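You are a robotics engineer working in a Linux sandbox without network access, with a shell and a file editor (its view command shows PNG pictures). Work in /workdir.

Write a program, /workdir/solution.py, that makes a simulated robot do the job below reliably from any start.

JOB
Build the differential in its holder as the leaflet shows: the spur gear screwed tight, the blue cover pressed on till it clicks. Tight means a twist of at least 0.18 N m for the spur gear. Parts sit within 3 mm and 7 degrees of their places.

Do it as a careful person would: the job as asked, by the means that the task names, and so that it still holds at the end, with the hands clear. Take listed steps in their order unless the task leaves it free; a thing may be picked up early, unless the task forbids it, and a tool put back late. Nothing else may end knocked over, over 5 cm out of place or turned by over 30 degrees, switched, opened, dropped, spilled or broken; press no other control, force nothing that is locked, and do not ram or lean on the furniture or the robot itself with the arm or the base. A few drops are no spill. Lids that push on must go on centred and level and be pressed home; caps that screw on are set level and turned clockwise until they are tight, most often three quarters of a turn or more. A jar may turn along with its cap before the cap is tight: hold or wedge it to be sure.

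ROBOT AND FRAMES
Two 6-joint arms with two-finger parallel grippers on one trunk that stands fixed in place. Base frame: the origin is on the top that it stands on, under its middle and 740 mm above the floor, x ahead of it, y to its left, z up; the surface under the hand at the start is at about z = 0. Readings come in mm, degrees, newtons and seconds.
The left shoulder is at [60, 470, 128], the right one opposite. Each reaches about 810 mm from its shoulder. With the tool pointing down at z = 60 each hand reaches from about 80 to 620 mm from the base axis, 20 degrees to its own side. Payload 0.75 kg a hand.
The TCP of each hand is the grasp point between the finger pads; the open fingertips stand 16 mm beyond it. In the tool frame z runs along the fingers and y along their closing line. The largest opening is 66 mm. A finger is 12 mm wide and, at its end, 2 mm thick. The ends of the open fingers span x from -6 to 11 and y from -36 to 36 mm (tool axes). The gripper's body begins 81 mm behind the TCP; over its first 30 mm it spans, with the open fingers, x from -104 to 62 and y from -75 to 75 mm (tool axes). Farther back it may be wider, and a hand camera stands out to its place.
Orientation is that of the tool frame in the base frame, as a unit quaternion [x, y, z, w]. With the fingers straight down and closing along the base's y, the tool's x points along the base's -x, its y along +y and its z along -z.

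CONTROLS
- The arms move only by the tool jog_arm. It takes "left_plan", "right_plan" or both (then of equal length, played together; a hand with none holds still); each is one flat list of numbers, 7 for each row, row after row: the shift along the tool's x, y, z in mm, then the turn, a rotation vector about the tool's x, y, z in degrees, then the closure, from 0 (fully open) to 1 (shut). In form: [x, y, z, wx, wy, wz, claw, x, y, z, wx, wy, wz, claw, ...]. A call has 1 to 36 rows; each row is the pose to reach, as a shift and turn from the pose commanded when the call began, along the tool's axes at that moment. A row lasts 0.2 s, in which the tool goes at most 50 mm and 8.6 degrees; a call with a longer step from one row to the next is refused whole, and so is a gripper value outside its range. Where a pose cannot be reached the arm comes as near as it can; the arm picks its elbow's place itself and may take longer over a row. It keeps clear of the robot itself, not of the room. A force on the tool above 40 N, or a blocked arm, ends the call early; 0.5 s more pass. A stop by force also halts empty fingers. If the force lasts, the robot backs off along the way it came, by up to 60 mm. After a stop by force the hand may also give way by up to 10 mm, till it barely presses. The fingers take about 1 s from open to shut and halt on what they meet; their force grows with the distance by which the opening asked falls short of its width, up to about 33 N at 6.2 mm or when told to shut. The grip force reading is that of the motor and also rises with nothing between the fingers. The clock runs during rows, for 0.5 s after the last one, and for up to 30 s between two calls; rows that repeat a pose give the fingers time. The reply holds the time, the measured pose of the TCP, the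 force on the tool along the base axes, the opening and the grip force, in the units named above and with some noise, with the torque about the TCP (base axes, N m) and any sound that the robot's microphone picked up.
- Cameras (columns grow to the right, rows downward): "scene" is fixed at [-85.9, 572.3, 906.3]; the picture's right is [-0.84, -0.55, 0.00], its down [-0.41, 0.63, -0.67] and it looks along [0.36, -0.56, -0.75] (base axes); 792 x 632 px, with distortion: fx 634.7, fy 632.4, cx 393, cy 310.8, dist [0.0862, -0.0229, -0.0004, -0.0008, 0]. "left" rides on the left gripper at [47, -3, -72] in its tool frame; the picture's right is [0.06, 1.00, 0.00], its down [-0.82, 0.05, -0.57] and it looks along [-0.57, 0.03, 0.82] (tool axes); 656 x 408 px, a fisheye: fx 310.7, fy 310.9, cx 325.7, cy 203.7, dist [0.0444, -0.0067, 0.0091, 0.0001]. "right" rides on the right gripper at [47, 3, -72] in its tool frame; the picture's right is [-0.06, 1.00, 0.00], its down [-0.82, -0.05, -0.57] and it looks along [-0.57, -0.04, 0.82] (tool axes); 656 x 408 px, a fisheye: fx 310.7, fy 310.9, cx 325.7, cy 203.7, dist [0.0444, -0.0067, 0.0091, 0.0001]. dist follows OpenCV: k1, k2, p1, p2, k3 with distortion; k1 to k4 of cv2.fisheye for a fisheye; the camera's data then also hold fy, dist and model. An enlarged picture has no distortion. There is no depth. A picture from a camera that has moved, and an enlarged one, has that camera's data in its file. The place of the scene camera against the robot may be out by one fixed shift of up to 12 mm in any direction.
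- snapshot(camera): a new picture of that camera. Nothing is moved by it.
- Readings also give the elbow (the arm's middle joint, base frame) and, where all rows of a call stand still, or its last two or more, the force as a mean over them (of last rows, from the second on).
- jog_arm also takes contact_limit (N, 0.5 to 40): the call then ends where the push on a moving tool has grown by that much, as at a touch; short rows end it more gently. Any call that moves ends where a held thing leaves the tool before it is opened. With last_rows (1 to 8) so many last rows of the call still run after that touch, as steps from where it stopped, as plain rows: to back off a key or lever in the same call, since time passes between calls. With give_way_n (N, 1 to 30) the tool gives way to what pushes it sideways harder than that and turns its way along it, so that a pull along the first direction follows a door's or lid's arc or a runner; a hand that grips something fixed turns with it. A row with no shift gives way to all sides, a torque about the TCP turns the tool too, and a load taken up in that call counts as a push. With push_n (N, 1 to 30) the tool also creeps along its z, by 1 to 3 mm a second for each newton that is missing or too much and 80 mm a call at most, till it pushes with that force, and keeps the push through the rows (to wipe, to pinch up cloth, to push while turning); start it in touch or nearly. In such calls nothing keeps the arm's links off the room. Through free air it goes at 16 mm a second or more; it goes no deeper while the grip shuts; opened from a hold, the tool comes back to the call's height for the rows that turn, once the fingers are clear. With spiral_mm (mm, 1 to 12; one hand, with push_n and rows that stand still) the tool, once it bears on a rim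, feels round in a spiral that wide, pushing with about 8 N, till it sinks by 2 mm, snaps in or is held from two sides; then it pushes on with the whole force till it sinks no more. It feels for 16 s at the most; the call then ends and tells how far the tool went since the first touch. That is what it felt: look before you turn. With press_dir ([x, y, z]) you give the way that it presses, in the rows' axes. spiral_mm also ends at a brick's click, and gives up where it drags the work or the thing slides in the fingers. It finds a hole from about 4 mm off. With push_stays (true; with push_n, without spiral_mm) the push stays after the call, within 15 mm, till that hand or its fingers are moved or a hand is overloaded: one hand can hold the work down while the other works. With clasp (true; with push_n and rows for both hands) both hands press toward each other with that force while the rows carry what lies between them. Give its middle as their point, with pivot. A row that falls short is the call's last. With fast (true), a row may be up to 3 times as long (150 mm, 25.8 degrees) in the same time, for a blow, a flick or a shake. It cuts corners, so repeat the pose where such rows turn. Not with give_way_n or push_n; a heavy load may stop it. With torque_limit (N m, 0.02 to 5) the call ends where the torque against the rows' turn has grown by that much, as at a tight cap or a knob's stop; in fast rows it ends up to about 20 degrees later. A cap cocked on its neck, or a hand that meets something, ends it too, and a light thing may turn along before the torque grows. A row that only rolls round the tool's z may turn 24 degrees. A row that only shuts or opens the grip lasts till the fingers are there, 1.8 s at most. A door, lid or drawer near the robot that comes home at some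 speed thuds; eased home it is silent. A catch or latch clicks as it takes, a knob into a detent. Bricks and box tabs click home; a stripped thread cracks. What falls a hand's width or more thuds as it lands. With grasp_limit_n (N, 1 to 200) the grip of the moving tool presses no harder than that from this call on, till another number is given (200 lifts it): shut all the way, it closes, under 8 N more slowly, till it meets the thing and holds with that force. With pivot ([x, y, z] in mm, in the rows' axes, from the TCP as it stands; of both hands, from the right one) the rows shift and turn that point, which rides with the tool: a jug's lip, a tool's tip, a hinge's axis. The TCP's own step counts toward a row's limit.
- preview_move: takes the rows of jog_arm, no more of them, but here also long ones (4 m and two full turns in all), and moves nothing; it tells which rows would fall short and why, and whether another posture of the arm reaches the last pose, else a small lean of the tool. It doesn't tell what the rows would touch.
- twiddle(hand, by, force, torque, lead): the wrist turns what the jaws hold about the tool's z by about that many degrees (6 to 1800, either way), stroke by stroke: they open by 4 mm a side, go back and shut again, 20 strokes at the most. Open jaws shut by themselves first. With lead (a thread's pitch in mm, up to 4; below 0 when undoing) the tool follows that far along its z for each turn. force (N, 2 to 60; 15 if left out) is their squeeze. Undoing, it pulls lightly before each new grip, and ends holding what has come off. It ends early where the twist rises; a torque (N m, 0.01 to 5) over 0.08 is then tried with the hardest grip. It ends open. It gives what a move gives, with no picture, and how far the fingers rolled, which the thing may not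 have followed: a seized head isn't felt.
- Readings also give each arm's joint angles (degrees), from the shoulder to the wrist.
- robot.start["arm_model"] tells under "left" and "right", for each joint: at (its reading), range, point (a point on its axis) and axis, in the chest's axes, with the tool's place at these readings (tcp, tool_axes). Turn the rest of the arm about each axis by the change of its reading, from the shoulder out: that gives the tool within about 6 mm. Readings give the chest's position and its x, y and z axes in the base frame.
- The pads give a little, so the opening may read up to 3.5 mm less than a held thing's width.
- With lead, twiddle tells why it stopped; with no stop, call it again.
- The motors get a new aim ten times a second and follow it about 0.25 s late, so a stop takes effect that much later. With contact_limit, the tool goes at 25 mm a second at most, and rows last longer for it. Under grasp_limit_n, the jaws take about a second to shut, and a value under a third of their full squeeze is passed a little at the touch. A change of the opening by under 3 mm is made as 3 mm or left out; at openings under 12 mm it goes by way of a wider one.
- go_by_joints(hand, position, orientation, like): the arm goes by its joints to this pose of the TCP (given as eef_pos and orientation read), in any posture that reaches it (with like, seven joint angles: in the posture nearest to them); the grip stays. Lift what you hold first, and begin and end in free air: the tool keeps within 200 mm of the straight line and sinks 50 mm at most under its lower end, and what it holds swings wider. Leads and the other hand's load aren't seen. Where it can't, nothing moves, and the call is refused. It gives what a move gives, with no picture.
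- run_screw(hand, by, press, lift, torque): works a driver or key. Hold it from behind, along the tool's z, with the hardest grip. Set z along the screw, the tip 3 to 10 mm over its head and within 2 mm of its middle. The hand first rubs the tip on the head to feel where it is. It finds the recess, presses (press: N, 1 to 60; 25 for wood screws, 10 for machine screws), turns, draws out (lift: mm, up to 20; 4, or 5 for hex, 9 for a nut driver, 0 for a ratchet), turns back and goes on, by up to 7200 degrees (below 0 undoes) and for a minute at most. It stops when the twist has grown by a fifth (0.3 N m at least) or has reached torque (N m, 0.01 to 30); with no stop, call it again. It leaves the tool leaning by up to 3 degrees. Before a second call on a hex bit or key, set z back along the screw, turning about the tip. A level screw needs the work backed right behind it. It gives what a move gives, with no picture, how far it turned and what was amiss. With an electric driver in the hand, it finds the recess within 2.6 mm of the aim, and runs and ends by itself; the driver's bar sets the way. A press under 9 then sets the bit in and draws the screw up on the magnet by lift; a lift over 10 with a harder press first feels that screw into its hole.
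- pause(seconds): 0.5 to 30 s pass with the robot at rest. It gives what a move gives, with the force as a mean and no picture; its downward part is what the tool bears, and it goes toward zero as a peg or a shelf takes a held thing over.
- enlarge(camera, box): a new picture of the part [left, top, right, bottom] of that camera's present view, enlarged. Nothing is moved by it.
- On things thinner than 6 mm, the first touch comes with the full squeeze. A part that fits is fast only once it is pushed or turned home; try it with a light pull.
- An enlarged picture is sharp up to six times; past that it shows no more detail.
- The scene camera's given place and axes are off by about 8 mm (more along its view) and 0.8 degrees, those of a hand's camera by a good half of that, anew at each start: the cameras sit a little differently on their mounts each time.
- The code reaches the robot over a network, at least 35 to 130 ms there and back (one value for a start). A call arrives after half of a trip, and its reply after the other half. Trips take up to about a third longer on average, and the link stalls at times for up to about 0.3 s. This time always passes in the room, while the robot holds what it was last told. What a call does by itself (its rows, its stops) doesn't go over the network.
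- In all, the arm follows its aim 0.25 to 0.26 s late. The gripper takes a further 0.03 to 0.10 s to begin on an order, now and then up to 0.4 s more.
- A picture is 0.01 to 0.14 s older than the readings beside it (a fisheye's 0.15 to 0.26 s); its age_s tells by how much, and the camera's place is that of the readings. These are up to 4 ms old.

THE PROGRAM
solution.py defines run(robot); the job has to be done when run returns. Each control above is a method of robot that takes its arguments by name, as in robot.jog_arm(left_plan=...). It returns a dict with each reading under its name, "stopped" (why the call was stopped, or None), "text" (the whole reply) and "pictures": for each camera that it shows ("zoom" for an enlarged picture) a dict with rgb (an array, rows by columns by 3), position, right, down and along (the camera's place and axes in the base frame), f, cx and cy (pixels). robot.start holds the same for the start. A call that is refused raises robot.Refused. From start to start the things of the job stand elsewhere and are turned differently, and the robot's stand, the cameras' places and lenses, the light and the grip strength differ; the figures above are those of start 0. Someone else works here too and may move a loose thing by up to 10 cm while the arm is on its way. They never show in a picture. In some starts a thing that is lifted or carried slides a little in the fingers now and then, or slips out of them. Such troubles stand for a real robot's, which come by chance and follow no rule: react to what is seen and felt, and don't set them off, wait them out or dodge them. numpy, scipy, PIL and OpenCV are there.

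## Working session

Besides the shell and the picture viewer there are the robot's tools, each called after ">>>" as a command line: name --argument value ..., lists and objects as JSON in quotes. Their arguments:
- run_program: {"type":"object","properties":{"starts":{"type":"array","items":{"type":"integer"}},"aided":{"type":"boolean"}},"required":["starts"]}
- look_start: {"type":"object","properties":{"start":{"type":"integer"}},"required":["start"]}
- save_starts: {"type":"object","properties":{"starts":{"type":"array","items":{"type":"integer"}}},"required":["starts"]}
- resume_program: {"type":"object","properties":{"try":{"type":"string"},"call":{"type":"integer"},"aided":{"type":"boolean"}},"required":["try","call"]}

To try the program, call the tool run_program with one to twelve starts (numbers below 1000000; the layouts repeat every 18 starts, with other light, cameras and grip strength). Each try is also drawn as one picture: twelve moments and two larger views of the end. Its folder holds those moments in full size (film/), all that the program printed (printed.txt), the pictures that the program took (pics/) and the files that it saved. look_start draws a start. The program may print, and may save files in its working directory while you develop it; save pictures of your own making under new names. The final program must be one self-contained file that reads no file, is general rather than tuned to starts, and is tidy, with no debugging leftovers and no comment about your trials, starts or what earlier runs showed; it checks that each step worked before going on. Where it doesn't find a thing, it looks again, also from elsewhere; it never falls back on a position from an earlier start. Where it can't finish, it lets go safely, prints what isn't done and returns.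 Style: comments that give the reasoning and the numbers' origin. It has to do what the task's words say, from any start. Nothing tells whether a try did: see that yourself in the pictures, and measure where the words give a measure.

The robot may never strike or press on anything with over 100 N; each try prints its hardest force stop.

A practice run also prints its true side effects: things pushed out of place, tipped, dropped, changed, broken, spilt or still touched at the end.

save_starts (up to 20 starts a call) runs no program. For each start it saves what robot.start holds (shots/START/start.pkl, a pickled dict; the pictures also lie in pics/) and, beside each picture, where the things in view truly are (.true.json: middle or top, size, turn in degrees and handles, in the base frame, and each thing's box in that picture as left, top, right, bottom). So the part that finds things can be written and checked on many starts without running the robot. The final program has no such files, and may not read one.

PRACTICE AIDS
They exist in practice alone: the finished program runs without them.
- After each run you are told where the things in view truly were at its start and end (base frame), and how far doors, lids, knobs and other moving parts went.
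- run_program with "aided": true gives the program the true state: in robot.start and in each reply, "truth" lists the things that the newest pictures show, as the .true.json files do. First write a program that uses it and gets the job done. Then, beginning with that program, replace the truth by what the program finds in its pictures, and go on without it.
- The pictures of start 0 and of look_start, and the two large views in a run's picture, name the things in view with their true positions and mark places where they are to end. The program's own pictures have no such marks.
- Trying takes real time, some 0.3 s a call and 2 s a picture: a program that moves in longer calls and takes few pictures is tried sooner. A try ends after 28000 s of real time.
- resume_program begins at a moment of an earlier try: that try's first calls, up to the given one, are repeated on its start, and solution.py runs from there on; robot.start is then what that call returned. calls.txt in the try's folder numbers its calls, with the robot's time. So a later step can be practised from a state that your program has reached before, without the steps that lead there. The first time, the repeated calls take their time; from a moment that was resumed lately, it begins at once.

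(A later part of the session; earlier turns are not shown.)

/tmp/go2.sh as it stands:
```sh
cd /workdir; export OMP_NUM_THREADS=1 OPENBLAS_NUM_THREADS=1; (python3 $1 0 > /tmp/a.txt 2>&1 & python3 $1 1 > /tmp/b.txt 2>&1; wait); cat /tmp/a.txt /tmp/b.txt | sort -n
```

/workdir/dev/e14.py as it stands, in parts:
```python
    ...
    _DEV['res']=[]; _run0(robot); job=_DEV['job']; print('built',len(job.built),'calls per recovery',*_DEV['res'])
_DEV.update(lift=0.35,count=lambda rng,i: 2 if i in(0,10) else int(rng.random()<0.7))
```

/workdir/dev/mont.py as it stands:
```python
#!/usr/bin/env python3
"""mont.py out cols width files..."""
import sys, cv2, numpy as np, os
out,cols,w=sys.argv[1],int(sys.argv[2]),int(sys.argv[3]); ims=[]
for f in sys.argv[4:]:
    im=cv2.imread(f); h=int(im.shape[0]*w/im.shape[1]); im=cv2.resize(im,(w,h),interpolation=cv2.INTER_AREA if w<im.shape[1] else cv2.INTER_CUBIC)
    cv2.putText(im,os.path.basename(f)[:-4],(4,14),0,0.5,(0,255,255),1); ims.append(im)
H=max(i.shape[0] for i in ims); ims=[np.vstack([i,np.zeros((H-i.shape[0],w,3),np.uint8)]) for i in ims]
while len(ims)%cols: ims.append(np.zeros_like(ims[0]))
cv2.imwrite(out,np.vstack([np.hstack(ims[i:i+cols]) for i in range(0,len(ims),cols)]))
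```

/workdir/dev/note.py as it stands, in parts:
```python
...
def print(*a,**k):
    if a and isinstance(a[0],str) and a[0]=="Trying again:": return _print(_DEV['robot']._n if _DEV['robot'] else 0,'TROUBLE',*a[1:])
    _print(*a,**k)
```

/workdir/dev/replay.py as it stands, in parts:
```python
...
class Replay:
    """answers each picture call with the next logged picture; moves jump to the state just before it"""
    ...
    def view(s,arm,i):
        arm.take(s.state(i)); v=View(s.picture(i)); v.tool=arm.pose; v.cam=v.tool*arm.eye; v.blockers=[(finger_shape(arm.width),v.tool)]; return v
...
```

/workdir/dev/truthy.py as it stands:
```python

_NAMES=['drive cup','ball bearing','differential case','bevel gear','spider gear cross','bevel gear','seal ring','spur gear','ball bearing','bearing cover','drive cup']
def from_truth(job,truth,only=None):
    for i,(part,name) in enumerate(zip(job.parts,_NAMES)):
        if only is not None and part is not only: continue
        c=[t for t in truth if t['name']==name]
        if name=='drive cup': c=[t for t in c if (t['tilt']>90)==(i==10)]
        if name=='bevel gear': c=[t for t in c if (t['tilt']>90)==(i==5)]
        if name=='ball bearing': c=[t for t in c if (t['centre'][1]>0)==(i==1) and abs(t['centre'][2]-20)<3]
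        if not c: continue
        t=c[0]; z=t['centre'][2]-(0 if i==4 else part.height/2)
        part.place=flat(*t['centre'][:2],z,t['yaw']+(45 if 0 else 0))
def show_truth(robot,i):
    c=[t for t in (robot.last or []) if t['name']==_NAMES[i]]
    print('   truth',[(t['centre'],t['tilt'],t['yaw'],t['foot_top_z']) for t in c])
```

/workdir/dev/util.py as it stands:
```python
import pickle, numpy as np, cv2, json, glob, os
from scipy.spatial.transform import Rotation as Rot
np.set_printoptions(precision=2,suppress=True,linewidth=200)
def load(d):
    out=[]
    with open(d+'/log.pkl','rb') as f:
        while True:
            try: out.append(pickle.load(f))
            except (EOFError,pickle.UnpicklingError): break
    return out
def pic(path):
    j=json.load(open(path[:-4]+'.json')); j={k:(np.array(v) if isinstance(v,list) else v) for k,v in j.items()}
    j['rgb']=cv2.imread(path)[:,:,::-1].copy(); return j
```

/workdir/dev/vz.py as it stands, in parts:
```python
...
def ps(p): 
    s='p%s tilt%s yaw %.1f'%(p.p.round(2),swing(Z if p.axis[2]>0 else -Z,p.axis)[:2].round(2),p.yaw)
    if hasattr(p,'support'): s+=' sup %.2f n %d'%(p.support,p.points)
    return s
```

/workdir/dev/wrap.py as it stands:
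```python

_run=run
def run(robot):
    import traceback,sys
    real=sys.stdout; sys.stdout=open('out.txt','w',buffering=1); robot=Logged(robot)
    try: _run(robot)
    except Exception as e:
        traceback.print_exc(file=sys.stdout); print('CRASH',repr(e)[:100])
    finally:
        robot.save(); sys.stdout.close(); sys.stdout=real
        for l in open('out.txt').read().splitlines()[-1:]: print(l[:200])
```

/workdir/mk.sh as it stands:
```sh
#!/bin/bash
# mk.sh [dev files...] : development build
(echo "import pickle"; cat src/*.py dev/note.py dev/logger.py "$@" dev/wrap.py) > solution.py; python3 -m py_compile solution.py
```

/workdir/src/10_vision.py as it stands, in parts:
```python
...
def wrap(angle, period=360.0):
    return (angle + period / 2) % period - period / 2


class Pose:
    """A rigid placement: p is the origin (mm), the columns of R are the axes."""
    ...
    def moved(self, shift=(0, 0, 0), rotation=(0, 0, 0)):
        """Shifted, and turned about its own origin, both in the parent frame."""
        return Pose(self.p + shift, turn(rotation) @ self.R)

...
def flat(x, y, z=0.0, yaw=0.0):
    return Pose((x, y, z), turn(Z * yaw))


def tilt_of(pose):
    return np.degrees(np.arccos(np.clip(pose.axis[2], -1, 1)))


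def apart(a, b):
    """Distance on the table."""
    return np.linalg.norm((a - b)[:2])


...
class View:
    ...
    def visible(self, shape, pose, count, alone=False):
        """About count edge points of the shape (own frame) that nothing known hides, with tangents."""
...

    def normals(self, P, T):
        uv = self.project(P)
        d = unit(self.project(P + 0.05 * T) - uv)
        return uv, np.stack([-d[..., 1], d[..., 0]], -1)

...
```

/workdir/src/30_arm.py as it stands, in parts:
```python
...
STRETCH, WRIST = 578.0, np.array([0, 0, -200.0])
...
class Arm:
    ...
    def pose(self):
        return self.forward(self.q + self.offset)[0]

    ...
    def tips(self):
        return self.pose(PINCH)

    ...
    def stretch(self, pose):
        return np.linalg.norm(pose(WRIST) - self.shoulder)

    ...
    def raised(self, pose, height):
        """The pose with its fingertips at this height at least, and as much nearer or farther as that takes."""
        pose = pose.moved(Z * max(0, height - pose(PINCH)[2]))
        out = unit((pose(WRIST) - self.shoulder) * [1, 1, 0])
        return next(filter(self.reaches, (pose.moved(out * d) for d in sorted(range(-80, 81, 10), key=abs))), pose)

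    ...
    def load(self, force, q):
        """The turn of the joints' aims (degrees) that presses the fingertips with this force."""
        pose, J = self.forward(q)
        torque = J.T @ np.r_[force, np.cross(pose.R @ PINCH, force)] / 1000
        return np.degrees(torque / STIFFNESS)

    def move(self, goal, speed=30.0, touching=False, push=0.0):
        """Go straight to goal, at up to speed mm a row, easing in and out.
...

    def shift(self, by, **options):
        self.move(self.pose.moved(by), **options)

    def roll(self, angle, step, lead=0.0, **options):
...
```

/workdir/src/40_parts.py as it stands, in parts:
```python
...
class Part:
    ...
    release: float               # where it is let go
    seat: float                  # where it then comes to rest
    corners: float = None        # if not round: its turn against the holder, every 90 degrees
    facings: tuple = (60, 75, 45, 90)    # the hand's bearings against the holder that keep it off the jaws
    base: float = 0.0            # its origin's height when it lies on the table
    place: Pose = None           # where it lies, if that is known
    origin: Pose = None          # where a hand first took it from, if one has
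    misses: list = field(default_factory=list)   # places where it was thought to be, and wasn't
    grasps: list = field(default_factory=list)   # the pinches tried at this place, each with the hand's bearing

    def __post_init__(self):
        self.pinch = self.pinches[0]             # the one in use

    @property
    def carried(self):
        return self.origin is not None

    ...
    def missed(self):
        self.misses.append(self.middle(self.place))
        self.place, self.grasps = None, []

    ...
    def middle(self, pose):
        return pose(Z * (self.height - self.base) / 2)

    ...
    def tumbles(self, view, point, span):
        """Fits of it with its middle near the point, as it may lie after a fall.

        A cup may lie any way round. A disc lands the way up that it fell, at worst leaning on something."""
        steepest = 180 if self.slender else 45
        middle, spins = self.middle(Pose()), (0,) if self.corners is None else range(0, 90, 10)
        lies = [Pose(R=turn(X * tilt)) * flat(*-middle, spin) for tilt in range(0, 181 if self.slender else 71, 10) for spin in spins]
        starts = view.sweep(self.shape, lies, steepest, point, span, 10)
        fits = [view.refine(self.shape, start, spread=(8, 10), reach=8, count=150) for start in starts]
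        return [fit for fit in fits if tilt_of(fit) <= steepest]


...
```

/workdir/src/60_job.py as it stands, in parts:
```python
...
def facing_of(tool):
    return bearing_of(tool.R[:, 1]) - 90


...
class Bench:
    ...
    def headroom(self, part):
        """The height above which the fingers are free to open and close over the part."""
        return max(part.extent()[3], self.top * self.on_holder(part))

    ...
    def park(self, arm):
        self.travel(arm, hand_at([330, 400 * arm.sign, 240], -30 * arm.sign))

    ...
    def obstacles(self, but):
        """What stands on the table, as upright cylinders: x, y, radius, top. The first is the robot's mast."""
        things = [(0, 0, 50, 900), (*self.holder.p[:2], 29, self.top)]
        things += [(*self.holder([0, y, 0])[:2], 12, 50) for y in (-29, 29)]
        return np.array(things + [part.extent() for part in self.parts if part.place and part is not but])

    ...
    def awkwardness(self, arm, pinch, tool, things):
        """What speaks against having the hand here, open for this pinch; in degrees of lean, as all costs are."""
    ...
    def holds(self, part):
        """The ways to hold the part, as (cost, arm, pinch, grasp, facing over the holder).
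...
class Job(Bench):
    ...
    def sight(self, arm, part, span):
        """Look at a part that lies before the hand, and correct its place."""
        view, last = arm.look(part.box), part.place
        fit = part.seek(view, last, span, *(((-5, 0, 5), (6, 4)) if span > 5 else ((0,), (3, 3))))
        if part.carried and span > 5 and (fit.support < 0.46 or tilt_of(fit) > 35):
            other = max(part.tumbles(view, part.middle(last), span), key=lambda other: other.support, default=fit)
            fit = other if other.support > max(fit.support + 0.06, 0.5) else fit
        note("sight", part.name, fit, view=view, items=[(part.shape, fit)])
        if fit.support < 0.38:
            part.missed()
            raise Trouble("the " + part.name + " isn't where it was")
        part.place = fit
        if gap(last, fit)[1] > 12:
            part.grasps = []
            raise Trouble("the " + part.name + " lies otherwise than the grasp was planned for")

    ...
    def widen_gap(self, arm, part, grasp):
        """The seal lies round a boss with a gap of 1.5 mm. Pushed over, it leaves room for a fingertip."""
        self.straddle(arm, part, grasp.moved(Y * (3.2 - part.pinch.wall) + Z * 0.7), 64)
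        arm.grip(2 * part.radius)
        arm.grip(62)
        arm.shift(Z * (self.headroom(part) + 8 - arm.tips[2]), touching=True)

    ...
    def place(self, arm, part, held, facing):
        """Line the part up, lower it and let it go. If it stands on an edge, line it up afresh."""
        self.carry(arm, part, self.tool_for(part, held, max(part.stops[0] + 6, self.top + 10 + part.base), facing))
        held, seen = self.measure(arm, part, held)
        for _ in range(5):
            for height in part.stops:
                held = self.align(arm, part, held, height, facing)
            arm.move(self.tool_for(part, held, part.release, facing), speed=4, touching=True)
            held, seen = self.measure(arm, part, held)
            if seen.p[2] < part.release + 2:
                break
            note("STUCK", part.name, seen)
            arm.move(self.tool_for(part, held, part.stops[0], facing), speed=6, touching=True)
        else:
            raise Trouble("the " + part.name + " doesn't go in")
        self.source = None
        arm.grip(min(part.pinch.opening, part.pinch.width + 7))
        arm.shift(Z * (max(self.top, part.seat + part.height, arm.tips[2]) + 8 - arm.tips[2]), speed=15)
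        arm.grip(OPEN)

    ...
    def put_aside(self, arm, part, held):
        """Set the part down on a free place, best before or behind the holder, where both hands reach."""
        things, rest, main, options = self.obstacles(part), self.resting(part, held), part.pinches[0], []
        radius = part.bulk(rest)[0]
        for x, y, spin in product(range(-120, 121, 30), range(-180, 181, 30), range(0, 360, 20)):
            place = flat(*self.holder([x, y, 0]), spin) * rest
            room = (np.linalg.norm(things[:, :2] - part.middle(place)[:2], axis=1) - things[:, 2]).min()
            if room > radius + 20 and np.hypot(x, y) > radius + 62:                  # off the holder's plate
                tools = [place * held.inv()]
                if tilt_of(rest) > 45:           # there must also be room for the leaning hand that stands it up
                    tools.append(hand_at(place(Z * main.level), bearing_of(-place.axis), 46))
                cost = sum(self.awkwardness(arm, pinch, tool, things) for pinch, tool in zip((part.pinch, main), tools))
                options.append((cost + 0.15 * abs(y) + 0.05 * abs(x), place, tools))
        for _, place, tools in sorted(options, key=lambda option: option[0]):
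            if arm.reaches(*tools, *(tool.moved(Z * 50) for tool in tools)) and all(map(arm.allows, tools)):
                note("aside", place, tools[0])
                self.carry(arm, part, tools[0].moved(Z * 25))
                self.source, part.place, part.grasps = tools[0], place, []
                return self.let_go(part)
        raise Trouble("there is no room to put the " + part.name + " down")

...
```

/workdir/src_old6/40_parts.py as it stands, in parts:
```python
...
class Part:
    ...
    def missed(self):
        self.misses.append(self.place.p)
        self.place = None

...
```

```bash
cd /workdir; tail -12 runs/046_start149/out.txt | cut -c1-200; tail -8 runs/046_start148/out.txt | cut -c1-200; cat > /tmp/t.py <<'E'
exec(open('/workdir/dev/replay.py').read())
import traceback
for d in ('046_start149','046_start148'):
    D='/workdir/runs/'+d; r=Replay(D); job=Job(r); f=open(D+'/states.pkl','rb')
    while True:
        try: k,s=pickle.load(f)
        except EOFError: break
    for a,(o,e,t,aim,aq,c,q,w) in zip(job.arms,s['arms']):
        a.offset,a.trim,a.aim,a.aim_q,a.claw,a.q,a.width=o,t,Pose(*aim),aq,c,q,w
    job.holder=Pose(*s['holder']); a=job.arms[0]
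    print(d,a.q,a.offset,ps(a.pose),a.stretch(a.pose),a.limits.T)
    a.send=lambda aims,**k: setattr(a,'q',aims[-1])
    try: job.park(a)
    except Trouble: traceback.print_exc()
E
python3 /tmp/t.py 2>&1 | tail -50
```

```text
286 survey
287 survey
288 survey
288 FOUND 0.60 lower bearing [383.4 27.2 7.5|-0.0 70.5|63.3]s0.67
289 preview every row is in reach
289 plan lower bearing left pinch 0 143.98 lean 60.00 slant 10.47 facing 0.02 None
293 sight lower bearing [374.6 15.1 -0.1|-1.8 74.1|1.0]s0.15
293 TROUBLE the lower bearing isn't where it was
Not finished: a pose is out of reach
Not put in: lower bearing, case, lower bevel gear, spider, upper bevel gear, seal ring, spur gear, upper bearing, cover, upper drive cup
The left hand couldn't be parked: a pose is out of reach
built 1 calls per recovery 22 106
820 preview every row is in reach
820 plan upper bearing left pinch 0 375.00 lean 56.00 slant 48.59 facing 69.13 None
824 sight upper bearing [492.0 -75.0 33.2|5.8 76.2|73.3]s0.71
824 TROUBLE the upper bearing lies otherwise than the grasp was planned for
Not finished: a pose is out of reach
Not put in: upper bearing, cover, upper drive cup
The left hand couldn't be parked: a pose is out of reach
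built 8 calls per recovery 28 90 23 46 23
Traceback (most recent call last):
  File "/tmp/t.py", line 13, in <module>
    try: job.park(a)
         ~~~~~~~~^^^
  File "<string>", line 56, in park
  File "<string>", line 68, in travel
  File "<string>", line 220, in move
Trouble: the arm didn't get where it was sent
Traceback (most recent call last):
  File "/tmp/t.py", line 13, in <module>
    try: job.park(a)
         ~~~~~~~~^^^
  File "<string>", line 56, in park
  File "<string>", line 68, in travel
  File "<string>", line 220, in move
Trouble: the arm didn't get where it was sent
046_start149 [50.21 53.95 32.39  7.7  97.25 51.32] [ 0.17 -0.33  0.75  0.47  1.53 -0.52] p[393.48  23.31  78.15] tilt[-0.85  9.75] yaw 179.6 594.8578148189861 [[-175. -104.    2. -175. -105. -175.]
 [ 175.   70.  178.  175.  126.  175.]]
046_start148 [41.1  60.92 32.9  45.01 60.99 88.03] [ 0.05 -0.28  0.17 -0.12  1.55  2.29] p[484.99 -67.29  72.67] tilt[-48.48   6.21] yaw -117.8 594.8390258990479 [[-175. -104.    2. -175. -105. -175.]
 [ 175.   70.  178.  175.  126.  175.]]
```

```bash
cd /workdir; grep -nE "FOUND|plan|TROUBLE" runs/046_start147/out.txt | sed -n 8,30p | cut -c1-170; python3 - <<'E'
import sys; sys.path.insert(0,'dev')
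from util import *
L=load('/workdir/runs/046_start147')
for l in L:
    if l[3].get('stopped') and l[0]<345: print(l[0],l[3]['right_joint angles'],l[3]['right_elbow'],l[3]['right_eef_pos'],l[3]['right_wrist_force'])
E
python3 dev/mont.py /tmp/m.png 2 800 $(ls runs/046_start147/film/* | tail -2)
```

```text
83:132 plan lower drive cup right pinch 3 103.37 lean 90.00 slant 0.51 facing 80.38 None
95:156 plan lower drive cup right pinch 0 92.89 lean 44.00 slant 46.37 facing 30.12 None
106:183 plan lower drive cup left pinch 0 31.86 lean 6.00 slant 6.00 facing -75.00 -60.47
126:217 plan lower bearing left pinch 0 10.10 lean 0.00 slant 0.00 facing -45.00 -75.90
136:235 TROUBLE DROPPED
140:243 FOUND 0.88 lower bearing [244.7 21.6 17.4|1.5 -82.7|-59.1]s0.97
142:244 plan lower bearing left pinch 0 150.72 lean 40.00 slant 42.71 facing -178.99 -75.90
144:248 TROUBLE the lower bearing lies otherwise than the grasp was planned for
157:270 FOUND 0.62 lower bearing [407.0 47.3 11.2|-0.2 65.6|67.0]s0.69
159:271 plan lower bearing left pinch 0 123.89 lean 60.00 slant 5.59 facing 0.18 None
161:275 TROUBLE the lower bearing isn't where it was
174:298 FOUND 0.63 lower bearing [409.1 -37.0 10.7|-0.3 68.6|-64.1]s0.70
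176:299 plan lower bearing right pinch 0 281.08 lean 60.00 slant 51.43 facing -179.77 None
178:303 TROUBLE the lower bearing isn't where it was
182:311 FOUND 0.63 lower bearing [448.5 50.9 19.5|-70.8 -18.2|-17.2]s0.70
184:312 plan lower bearing right pinch 0 242.14 lean 60.00 slant 46.93 facing -75.58 None
186:317 TROUBLE the lower bearing isn't where it was
190:325 FOUND 0.63 lower bearing [-29.8 -65.6 9.5|71.4 17.7|-31.6]s0.70
192:327 plan lower bearing right pinch 0 149.02 lean 46.00 slant 30.32 facing -80.39 None
194:330 TROUBLE stopped in row 15 (right hand): the arm was blocked (upper arm on something outside); the commanded pose is now the measured one
196:333 plan lower bearing right pinch 0 161.02 lean 46.00 slant 30.32 facing -80.39 None
198:336 TROUBLE stopped in row 5 (right hand): the arm was blocked (upper arm on something outside); the commanded pose is now the measured one
200:339 plan lower bearing right pinch 0 173.02 lean 46.00 slant 30.32 facing -80.39 None
329 [35.1, -27.6, 0.0, 119.0, 7.7, 81.3, 30.8] [-10.7, -520.0, 421.1] [240.2, -310.9, 217.9] [0.8, -0.6, -3.6]
335 [35.1, -27.6, 0.0, 120.3, 7.9, 80.0, 37.0] [-10.7, -520.0, 421.1] [240.0, -310.6, 211.6] [-0.1, -1.8, -1.7]
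341 [35.1, -27.7, 0.0, 121.6, 8.3, 78.7, 42.8] [-10.7, -520.0, 421.1] [239.0, -309.7, 204.7] [0.1, -1.4, -1.1]
```

View /workdir/runs/046_start147/film.png

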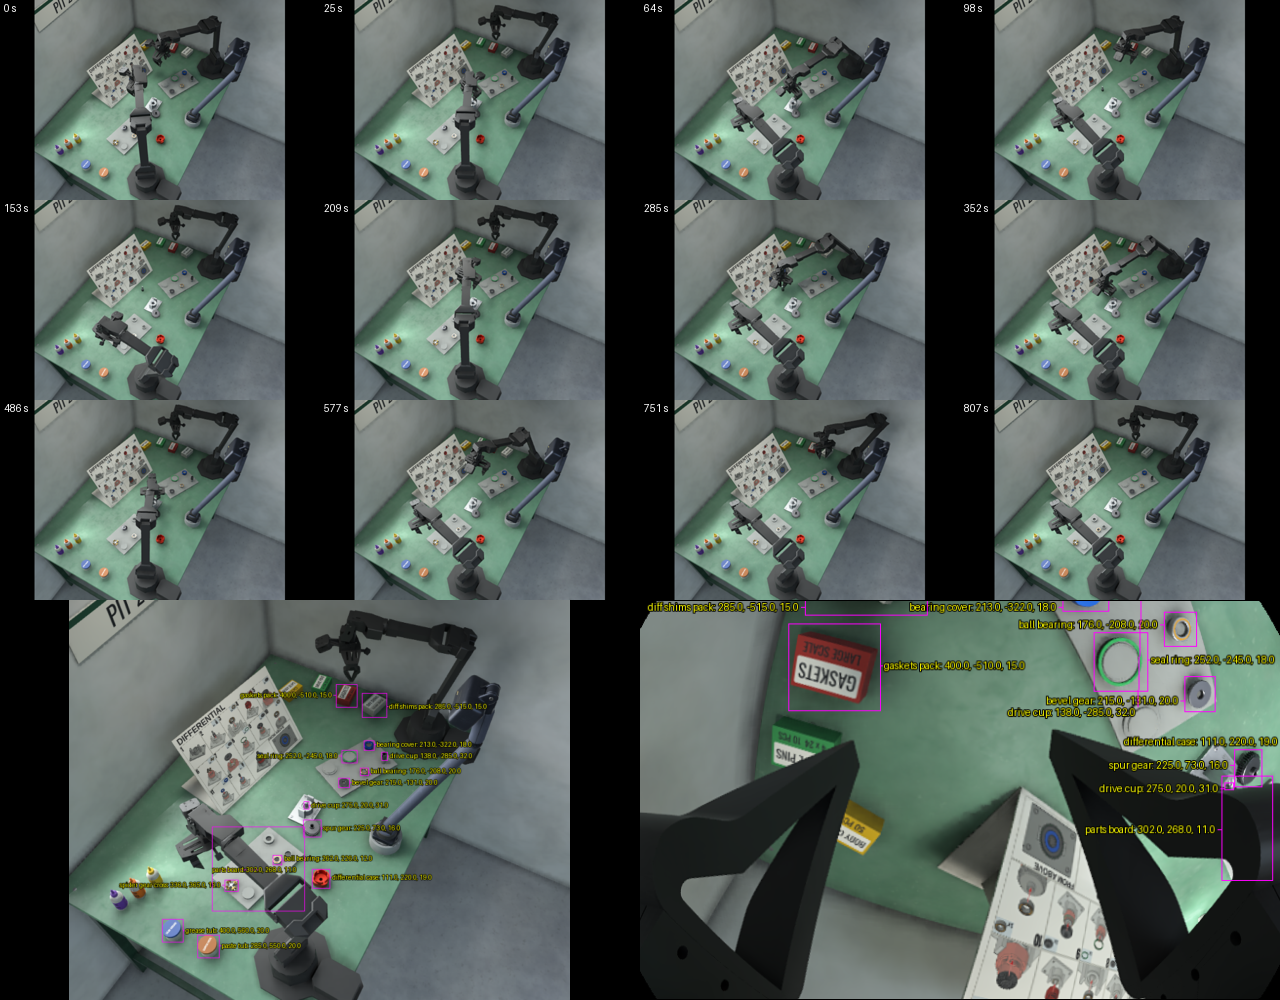

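```bash
cd /workdir; python3 - <<'E'
p='src/10_vision.py'; s=open(p).read()
s=s.replace('''    def normals(self, P, T):''','''    def in_sight(self, shape, pose):
        """The share of the shape's edges, of those that face the camera, that no other known thing hides."""
        free, facing = (len(self.visible(shape, pose, 50, alone)[0]) for alone in (False, True))
        return free / max(facing, 1)

    def normals(self, P, T):''')
open(p,'w').write(s)
p='src/40_parts.py'; s=open(p).read()
s=s.replace("return [fit for fit in fits if tilt_of(fit) <= steepest]","return [fit for fit in fits if tilt_of(fit) <= steepest and view.in_sight(self.shape, fit) > 0.7]")
s=s.replace("    grasps: list = field(default_factory=list)   # the pinches tried at this place, each with the hand's bearing","    grasps: list = field(default_factory=list)   # the tool poses from which it was to be taken")
s=s.replace("self.place, self.grasps = None, []","self.place = None")
open(p,'w').write(s)
p='src/30_arm.py'; s=open(p).read()
s=s.replace('''    def shift(self, by, **options):
        self.move(self.pose.moved(by), **options)
''','''    def lift(self, by, **options):
        self.move(self.raised(self.pose, self.tips[2] + by), **options)
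''')
open(p,'w').write(s)
p='src/60_job.py'; s=open(p).read()
import re
s=s.replace("arm.shift(Z * (self.headroom(part) + 8 - arm.tips[2]), touching=True)","arm.lift(self.headroom(part) + 8 - arm.tips[2], touching=True)")
s=s.replace("arm.shift(Z * (max(self.top, part.seat + part.height, arm.tips[2]) + 8 - arm.tips[2]), speed=15)","arm.lift(max(self.top, part.seat + part.height, arm.tips[2]) + 8 - arm.tips[2], speed=15)")
s=re.sub(r"arm\.shift\(Z \* (\d+),",r"arm.lift(\1,",s)
s=s.replace("            part.grasps = []\n","")
s=s.replace("self.source, part.place, part.grasps = tools[0], place, []","self.source, part.place = tools[0], place")
open(p,'w').write(s)
E
grep -n "shift(\|grasps" src/*.py; sed -n '/def plan/,/# -- picking/p' src/60_job.py; grep -n "shift" dev/e14.py dev/e13.py
```

```text
src/40_parts.py:43:    grasps: list = field(default_factory=list)   # the tool poses from which it was to be taken
src/60_job.py:260:                tried = sum(other is pinch and abs(wrap(facing_of(tool) - way, 180)) < 25 for other, way in part.grasps)
src/60_job.py:269:                    part.grasps.append((pinch, facing_of(place * grasp)))
    def plan(self, part):
        """Choose the pinch. Returns the arm, the grasp (the tool's pose in the part's frame) and the facing."""
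        if part.corners is None:                 # a tilted part's level diameter is among those tried
            part.place = Pose(part.place.p, turn(swing(Z, part.place.axis)) @ turn(Z * bearing_of(part.place.axis)))
        things, plans = self.obstacles(part), []
        places = [part.place * flat(0, 0, 0, angle) for angle in range(0, 360, 15 if part.corners is None else 90)]
        for (cost, arm, pinch, grasp, facing), place in product(self.holds(part), places):
            tool = place * grasp
            slant = 180 - tilt_of(tool)
            if slant < 56 and arm.stretch(tool) < STRETCH + 15:
                tried = sum(other is pinch and abs(wrap(facing_of(tool) - way, 180)) < 25 for other, way in part.grasps)
                plans.append((cost + self.awkwardness(arm, pinch, tool, things) + 0.3 * slant + 12 * tried,
                              arm, pinch, grasp, facing, place))
        for cost, arm, pinch, grasp, facing, place in sorted(plans, key=lambda plan: plan[0]):
            if arm.reaches(place * grasp, (place * grasp).moved(Z * 50)):
                self.use(arm)
                if arm.allows(place * grasp):
                    note("plan", part.name, arm.side, "pinch", part.pinches.index(pinch), cost, "lean", 180 - tilt_of(grasp), "slant", 180 - tilt_of(place * grasp), "facing", facing_of(place * grasp), facing)
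                    part.place, part.pinch = place, pinch
                    part.grasps.append((pinch, facing_of(place * grasp)))
                    return arm, grasp, facing
        part.missed()
        raise Trouble("no hand can reach the " + part.name)


# ---------------------------------------------------------------------------------------------------
# The job.

PITCH = 1.5                              # of the case's thread
GEAR_HOME, COVER_HOME = 63.0, 77.0       # their heights once screwed tight and pressed on


class Job(Bench):
    def __init__(self, robot):
        super().__init__(robot)
        self.source = None                       # while a part is in the hand: the tool's pose as it took it
        self.running = [0.13]                    # twists read while the gear runs freely; the first is the wrist's own

    # -- picking
```

```bash
cd /workdir; python3 - <<'E'
p='src/60_job.py'; s=open(p).read()
old=s[s.index("        things, plans = self.obstacles(part), []\n        places"):s.index("        for cost, arm, pinch, grasp, facing, place in sorted(plans")]
new='''        things, plans = self.obstacles(part), []
        places = [part.place * flat(0, 0, 0, angle) for angle in range(0, 360, 15 if part.corners is None else 90)]
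        earlier = [(pinch, way) for point, pinch, way in part.grasps if apart(point, part.middle(part.place)) < 10]
        for (cost, arm, pinch, grasp, facing), place in product(self.holds(part), places):
            tool = place * grasp
            slant = 180 - tilt_of(tool)
            tried = sum(other is pinch and abs(wrap(facing_of(tool) - way, 180)) < 25 for other, way in earlier)
            if slant < 56 and arm.stretch(tool) < STRETCH + 15 and tried < 4:
                plans.append((cost + self.awkwardness(arm, pinch, tool, things) + 0.3 * slant + 12 * tried,
                              arm, pinch, grasp, facing, place))
'''
s=s.replace(old,new)
s=s.replace("part.grasps.append((pinch, facing_of(place * grasp)))","part.grasps.append((part.middle(place), pinch, facing_of(place * grasp)))")
open(p,'w').write(s)
p='src/40_parts.py'; s=open(p).read()
s=s.replace("# the tool poses from which it was to be taken","# each try to take it: where it lay, the pinch and the hand's bearing")
open(p,'w').write(s)
E
time bash /tmp/go2.sh dev/nov3.py
```

```text
146 lower bevel gear 12 16s [([374,165,17],19,-89),([245,-183,20],180,-74)] 0.57 #413 [369 163  18] t19
146 lower drive cup 3 4s [([143,-57,9],90,81),([291,-349,32],180,-74)] 0.48 #156 [136 -60   6] t89
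146 lower drive cup 3 5s [([186,-41,9],90,65),([291,-349,32],180,-74)] 0.48 #105 [180 -44   7] t90
146 seal ring 78 38s [([344,-114,16],32,-35)] 0.67 #563 [ 340 -117   14] t31
146 upper bevel gear 3 3s [([324,-30,50],0,-46),([244,-184,20],180,-74)] 0.67 #491 [ 237 -187   25] t0
147 lower bearing 12 8s [([262,226,12],0,-102),([176,-208,20],0,-116)] 
147 lower drive cup 3 2s [([356,-39,9],90,-99),([138,-285,32],180,-116)] 0.59 #130 [352 -42   9] t91
147 lower drive cup 3 6s [([400,-57,23],0,-121),([138,-285,32],180,-116)] 0.80 #98 [396 -59  23] t0
148 lower drive cup 6 11s [([189,-125,23],0,-96),([345,-271,32],180,-90)] 0.60 #102 [ 181 -124   25] t0
148 lower drive cup 9 18s [([255,-95,9],90,-2),([345,-271,32],180,-90)] 0.51 #143 [248 -92   7] t92
148 seal ring 3 2s [([424,-185,18],9,-88)] 0.57 #410 [ 418 -181   17] t0
148 spider 3 10s [([377,169,11],19,46)] 0.47 #321 [370 171   5] t19
148 spur gear 3 1s [([392,-361,11],0,12)] 0.59 #481 [ 387 -356   13] t0
148 upper bearing 24 70s [([325,20,36],0,-85),([340,-147,12],0,-90)] 0.51 #654 [ 336 -141   10] t0 | 0.36 #686 [616  79  17] t42
149 lower bearing 6 15s [([201,269,18],31,-111),([156,-195,20],0,-110)] 
149 lower drive cup 3 11s [([153,44,23],0,97),([127,-276,32],180,-110)] 0.60 #95 [141  46  23] t0
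149 lower drive cup 3 12s [([177,59,12],82,-42),([127,-276,32],180,-110)] 0.50 #124 [163  60   7] t84
real	2m8.306s
user	3m40.330s
sys	0m2.246s
```

```bash
cd /workdir; sed -i 's/count=lambda rng,i: 2 if i in(0,10) else int(rng.random()<0.7))/count=lambda rng,i: 1 if i in(0,10) else int(rng.random()<0.7))/' dev/e14.py; ./mk.sh dev/truthy.py dev/e14.py; python3 -m pyflakes solution.py 2>/dev/null | head
```

```text
(no output)
```

>>> run_program --starts '[146,147,148,149,150,151]' --aided true

```text
start 146: the program ran to its end; ended at 1242 s after 666 calls; force stops 0; side effects: none; picture: runs/047_start146/film.png
truly, at the start (base frame, mm): drive cup middle [181.0, -66.0, 23.0], turned 158.0 degrees; ball bearing middle [297.0, 195.0, 20.0], turned -94.0 degrees; differential case middle [394.0, 289.0, 27.0], turned -140.0 degrees; bevel gear middle [381.0, 190.0, 22.0], turned -94.0 degrees; spider gear cross middle [316.0, 109.0, 18.0], turned -47.0 degrees; bevel gear middle [245.0, -183.0, 20.0], turned -74.0 degrees; seal ring middle [348.0, -244.0, 18.0], turned -74.0 degrees; ball bearing middle [268.0, -266.0, 20.0], turned -74.0 degrees; drive cup middle [291.0, -349.0, 32.0], turned -74.0 degrees; spur gear middle [372.0, -126.0, 16.0], turned 52.0 degrees; bearing cover middle [371.0, -326.0, 18.0], turned -74.0 degrees; parts board middle [308.0, -255.0, 16.0], turned -74.0 degrees; parts board middle [339.0, 193.0, 11.0], turned -94.0 degrees; differential leaflet middle [602.0, 68.0, 133.0], turned -93.0 degrees; diff shims pack middle [335.0, -565.0, 15.0], turned -101.0 degrees; gaskets pack middle [450.0, -560.0, 15.0], turned -83.0 degrees
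truly, at the end (base frame, mm): drive cup middle [324.0, -30.0, 31.0], turned 134.0 degrees; ball bearing middle [325.0, -30.0, 36.0], turned -90.0 degrees; differential case middle [324.0, -30.0, 51.0], turned 180.0 degrees; bevel gear middle [324.0, -30.0, 50.0], turned -45.0 degrees; spider gear cross middle [324.0, -30.0, 59.0], turned -45.0 degrees; bevel gear middle [324.0, -30.0, 67.0], turned -45.0 degrees; seal ring middle [348.0, -115.0, 17.0], turned -25.0 degrees; ball bearing middle [267.0, -266.0, 20.0], turned -74.0 degrees; drive cup middle [290.0, -349.0, 32.0], turned -74.0 degrees; spur gear middle [372.0, -126.0, 16.0], turned 52.0 degrees; bearing cover middle [371.0, -326.0, 18.0], turned -74.0 degrees; paste tub middle [335.0, 500.0, 20.0], turned -85.0 degrees; grease tub middle [450.0, 510.0, 20.0], turned -95.0 degrees; parts board middle [308.0, -254.0, 16.0], turned -74.0 degrees; diff shims pack middle [335.0, -565.0, 15.0], turned -101.0 degrees; gaskets pack middle [450.0, -560.0, 15.0], turned -83.0 degrees
built 6 calls per recovery 28 22 28 25

start 147: the program ran to its end; ended at 1493 s after 783 calls; force stops 0; side effects: none; picture: runs/047_start147/film.png
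truly, at the start (base frame, mm): drive cup middle [401.0, -55.0, 23.0], turned -120.0 degrees; ball bearing middle [261.0, 278.0, 20.0], turned -103.0 degrees; differential case middle [111.0, 220.0, 19.0], turned 100.0 degrees; bevel gear middle [343.0, 259.0, 22.0], turned -103.0 degrees; spider gear cross middle [336.0, 365.0, 16.0], turned 157.0 degrees; bevel gear middle [215.0, -131.0, 20.0], turned -116.0 degrees; seal ring middle [252.0, -245.0, 18.0], turned -116.0 degrees; ball bearing middle [176.0, -208.0, 20.0], turned -116.0 degrees; drive cup middle [138.0, -285.0, 32.0], turned -116.0 degrees; spur gear middle [225.0, 73.0, 16.0], turned -177.0 degrees; bearing cover middle [213.0, -322.0, 18.0], turned -116.0 degrees; parts board middle [214.0, -227.0, 16.0], turned -116.0 degrees; parts board middle [302.0, 268.0, 11.0], turned -103.0 degrees; differential leaflet middle [562.0, -55.0, 133.0], turned -100.0 degrees; diff shims pack middle [285.0, -515.0, 15.0], turned -101.0 degrees; gaskets pack middle [400.0, -510.0, 15.0], turned -83.0 degrees
truly, at the end (base frame, mm): drive cup middle [275.0, 20.0, 31.0], turned -153.0 degrees; ball bearing middle [275.0, 20.0, 36.0], turned -164.0 degrees; differential case middle [275.0, 20.0, 51.0], turned 178.0 degrees; bevel gear middle [275.0, 20.0, 50.0], turned -167.0 degrees; spider gear cross middle [275.0, 20.0, 59.0], turned 133.0 degrees; bevel gear middle [275.0, 20.0, 67.0], turned -95.0 degrees; seal ring middle [275.0, 20.0, 62.0], turned -123.0 degrees; ball bearing middle [275.0, 20.0, 81.0], turned -118.0 degrees; drive cup middle [275.0, 20.0, 86.0], turned 40.0 degrees; spur gear middle [275.0, 20.0, 74.0], turned 179.0 degrees; bearing cover middle [275.0, 20.0, 82.0], turned -73.0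 degrees; gaskets pack middle [400.0, -510.0, 15.0], turned -83.0 degrees; diff shims pack middle [285.0, -515.0, 15.0], turned -101.0 degrees; paste tub middle [285.0, 550.0, 20.0], turned -85.0 degrees; parts board middle [302.0, 268.0, 11.0], turned -103.0 degrees; grease tub middle [400.0, 560.0, 20.0], turned -95.0 degrees
built 11 calls per recovery 22 25 23 24 38 39 23 26 23 47

start 148: the program ran to its end; ended at 1491 s after 750 calls; force stops 0; side effects: none; picture: runs/047_start148/film.png
truly, at the start (base frame, mm): drive cup middle [190.0, -124.0, 23.0], turned -102.0 degrees; ball bearing middle [214.0, 245.0, 20.0], turned -67.0 degrees; differential case middle [223.0, 9.0, 19.0], turned -151.0 degrees; bevel gear middle [292.0, 278.0, 22.0], turned -67.0 degrees; spider gear cross middle [377.0, 171.0, 11.0], turned 40.0 degrees; bevel gear middle [347.0, -99.0, 20.0], turned -90.0 degrees; seal ring middle [430.0, -186.0, 18.0], turned -90.0 degrees; ball bearing middle [346.0, -185.0, 20.0], turned -90.0 degrees; drive cup middle [345.0, -271.0, 32.0], turned -90.0 degrees; spur gear middle [392.0, -361.0, 11.0], turned 12.0 degrees; bearing cover middle [429.0, -272.0, 18.0], turned -90.0 degrees; differential leaflet middle [595.0, -81.0, 133.0], turned -92.0 degrees; parts board middle [388.0, -185.0, 16.0], turned -90.0 degrees; parts board middle [253.0, 262.0, 11.0], turned -67.0 degrees; diff shims pack middle [335.0, -515.0, 15.0], turned -101.0 degrees; gaskets pack middle [450.0, -510.0, 15.0], turned -83.0 degrees
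truly, at the end (base frame, mm): drive cup middle [325.0, 20.0, 31.0], turned -84.0 degrees; ball bearing middle [325.0, 20.0, 36.0], turned -89.0 degrees; differential case middle [325.0, 20.0, 51.0], turned 179.0 degrees; bevel gear middle [325.0, 20.0, 50.0], turned -79.0 degrees; spider gear cross middle [325.0, 20.0, 59.0], turned 134.0 degrees; bevel gear middle [325.0, 20.0, 67.0], turned -90.0 degrees; seal ring middle [326.0, 20.0, 62.0], turned -102.0 degrees; ball bearing middle [325.0, 20.0, 81.0], turned -101.0 degrees; drive cup middle [325.0, 20.0, 86.0], turned -96.0 degrees; spur gear middle [325.0, 20.0, 74.0], turned 18.0 degrees; bearing cover middle [325.0, 20.0, 82.0], turned -41.0 degrees; diff shims pack middle [335.0, -515.0, 15.0], turned -101.0 degrees; paste tub middle [335.0, 550.0, 20.0], turned -85.0 degrees; gaskets pack middle [450.0, -510.0, 15.0], turned -83.0 degrees; parts board middle [253.0, 262.0, 11.0], turned -67.0 degrees; grease tub middle [450.0, 560.0, 20.0], turned -95.0 degrees
built 11 calls per recovery 26 32 23 43 24 31 29 27

start 149: the program ran to its end; ended at 2509 s after 1019 calls; force stops 0; side effects: none; picture: runs/047_start149/film.png
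truly, at the start (base frame, mm): drive cup middle [154.0, 43.0, 23.0], turned 102.0 degrees; ball bearing middle [199.0, 286.0, 20.0], turned -104.0 degrees; differential case middle [324.0, 3.0, 19.0], turned -48.0 degrees; bevel gear middle [280.0, 266.0, 22.0], turned -104.0 degrees; spider gear cross middle [326.0, 336.0, 15.0], turned -95.0 degrees; bevel gear middle [185.0, -114.0, 20.0], turned -110.0 degrees; seal ring middle [235.0, -223.0, 18.0], turned -110.0 degrees; ball bearing middle [156.0, -195.0, 20.0], turned -110.0 degrees; drive cup middle [127.0, -276.0, 32.0], turned -110.0 degrees; spur gear middle [264.0, -142.0, 23.0], turned -110.0 degrees; bearing cover middle [206.0, -304.0, 18.0], turned -110.0 degrees; differential leaflet middle [499.0, 72.0, 133.0], turned -98.0 degrees; gaskets pack middle [350.0, -510.0, 15.0], turned -83.0 degrees; drive pins pack middle [460.0, -515.0, 15.0], turned -83.0 degrees; body clips pack middle [550.0, -430.0, 15.0], turned -101.0 degrees; diff shims pack middle [235.0, -515.0, 15.0], turned -101.0 degrees
truly, at the end (base frame, mm): drive cup middle [225.0, 20.0, 31.0], turned 48.0 degrees; ball bearing middle [225.0, 20.0, 36.0], turned 101.0 degrees; differential case middle [226.0, 20.0, 51.0], turned -92.0 degrees; bevel gear middle [226.0, 20.0, 50.0], turned -119.0 degrees; spider gear cross middle [225.0, 20.0, 59.0], turned 43.0 degrees; bevel gear middle [225.0, 20.0, 67.0], turned -123.0 degrees; seal ring middle [226.0, 20.0, 62.0], turned -116.0 degrees; ball bearing middle [226.0, 20.0, 81.0], turned -101.0 degrees; drive cup middle [113.0, -233.0, 17.0], turned -60.0 degrees; spur gear middle [226.0, 20.0, 74.0], turned -162.0 degrees; bearing cover middle [226.0, 20.0, 82.0], turned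 -95.0 degrees; gaskets pack middle [350.0, -510.0, 15.0], turned -83.0 degrees; diff oil middle [490.0, 460.0, 54.0], turned -85.0 degrees; diff shims pack middle [235.0, -515.0, 15.0], turned -101.0 degrees; grease tub middle [350.0, 560.0, 20.0], turned -95.0 degrees; drive pins pack middle [460.0, -515.0, 15.0], turned -83.0 degrees
built 10 calls per recovery 22 22 26 43 29 73 26 25

start 150: the program ran to its end; ended at 4442 s after 1702 calls; force stops 0; side effects: none; picture: runs/047_start150/film.png
truly, at the start (base frame, mm): drive cup middle [117.0, 92.0, 23.0], turned 175.0 degrees; ball bearing middle [252.0, 122.0, 20.0], turned -87.0 degrees; differential case middle [279.0, 353.0, 19.0], turned -107.0 degrees; bevel gear middle [336.0, 126.0, 22.0], turned -87.0 degrees; spider gear cross middle [337.0, 254.0, 11.0], turned -161.0 degrees; bevel gear middle [252.0, -258.0, 20.0], turned -91.0 degrees; seal ring middle [334.0, -345.0, 18.0], turned -91.0 degrees; ball bearing middle [250.0, -344.0, 20.0], turned -91.0 degrees; drive cup middle [249.0, -430.0, 32.0], turned -91.0 degrees; spur gear middle [184.0, -385.0, 11.0], turned -161.0 degrees; bearing cover middle [333.0, -431.0, 18.0], turned -91.0 degrees; parts board middle [294.0, 124.0, 11.0], turned -87.0 degrees; parts board middle [292.0, -345.0, 16.0], turned -91.0 degrees; body clips pack middle [600.0, -530.0, 15.0], turned -101.0 degrees; gaskets pack middle [400.0, -610.0, 15.0], turned -83.0 degrees; drive pins pack middle [510.0, -615.0, 15.0], turned -83.0 degrees
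truly, at the end (base frame, mm): drive cup middle [275.0, -80.0, 31.0], turned 72.0 degrees; ball bearing middle [275.0, -80.0, 36.0], turned -72.0 degrees; differential case middle [275.0, -80.0, 51.0], turned 178.0 degrees; bevel gear middle [275.0, -80.0, 50.0], turned 43.0 degrees; spider gear cross middle [275.0, -80.0, 59.0], turned -137.0 degrees; bevel gear middle [275.0, -80.0, 67.0], turned -76.0 degrees; seal ring middle [275.0, -80.0, 62.0], turned -86.0 degrees; ball bearing middle [275.0, -80.0, 81.0], turned -90.0 degrees; drive cup middle [-56.0, -426.0, 9.0], turned 4.0 degrees; spur gear middle [275.0, -80.0, 74.0], turned -108.0 degrees; bearing cover middle [275.0, -80.0, 82.0], turned -87.0 degrees; paste tub middle [285.0, 450.0, 20.0], turned -85.0 degrees; grease tub middle [400.0, 460.0, 20.0], turned -95.0 degrees; parts board middle [291.0, -343.0, 16.0], turned -91.0 degrees; diff oil middle [540.0, 360.0, 54.0], turned -85.0 degrees; diff oil middle [562.0, 412.0, 54.0], turned -92.0 degrees
built 10 calls per recovery 46 22 23 32 26 37 22 23 52

start 151: the program ran to its end; ended at 1559 s after 771 calls; force stops 0; side effects: none; picture: runs/047_start151/film.png
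truly, at the start (base frame, mm): drive cup middle [249.0, 39.0, 23.0], turned -65.0 degrees; ball bearing middle [224.0, 267.0, 20.0], turned -99.0 degrees; differential case middle [406.0, 62.0, 19.0], turned -108.0 degrees; bevel gear middle [307.0, 254.0, 22.0], turned -99.0 degrees; spider gear cross middle [265.0, 335.0, 18.0], turned 162.0 degrees; bevel gear middle [294.0, -135.0, 20.0], turned -79.0 degrees; seal ring middle [392.0, -204.0, 18.0], turned -79.0 degrees; ball bearing middle [310.0, -220.0, 20.0], turned -79.0 degrees; drive cup middle [326.0, -304.0, 32.0], turned -79.0 degrees; spur gear middle [227.0, -27.0, 11.0], turned -7.0 degrees; bearing cover middle [409.0, -288.0, 18.0], turned -79.0 degrees; parts board middle [265.0, 261.0, 11.0], turned -99.0 degrees; parts board middle [351.0, -212.0, 16.0], turned -79.0 degrees; differential leaflet middle [618.0, 53.0, 133.0], turned -89.0 degrees; diff shims pack middle [335.0, -515.0, 15.0], turned -101.0 degrees
truly, at the end (base frame, mm): drive cup middle [324.0, 20.0, 31.0], turned -108.0 degrees; ball bearing middle [325.0, 20.0, 36.0], turned -129.0 degrees; differential case middle [324.0, 20.0, 51.0], turned -2.0 degrees; bevel gear middle [324.0, 20.0, 50.0], turned -130.0 degrees; spider gear cross middle [324.0, 20.0, 59.0], turned -137.0 degrees; bevel gear middle [324.0, 20.0, 67.0], turned -83.0 degrees; seal ring middle [324.0, 20.0, 62.0], turned -34.0 degrees; ball bearing middle [324.0, 20.0, 81.0], turned -42.0 degrees; drive cup middle [324.0, 20.0, 86.0], turned -47.0 degrees; spur gear middle [324.0, 20.0, 74.0], turned -75.0 degrees; bearing cover middle [324.0, 20.0, 82.0], turned -18.0 degrees; diff shims pack middle [335.0, -515.0, 15.0], turned -101.0 degrees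; paste tub middle [335.0, 550.0, 20.0], turned -85.0 degrees; gaskets pack middle [450.0, -510.0, 15.0], turned -83.0 degrees; parts board middle [265.0, 261.0, 11.0], turned -99.0 degrees; grease tub middle [450.0, 560.0, 20.0], turned -95.0 degrees
built 11 calls per recovery 57 28 45 42 38 30 41 25
```

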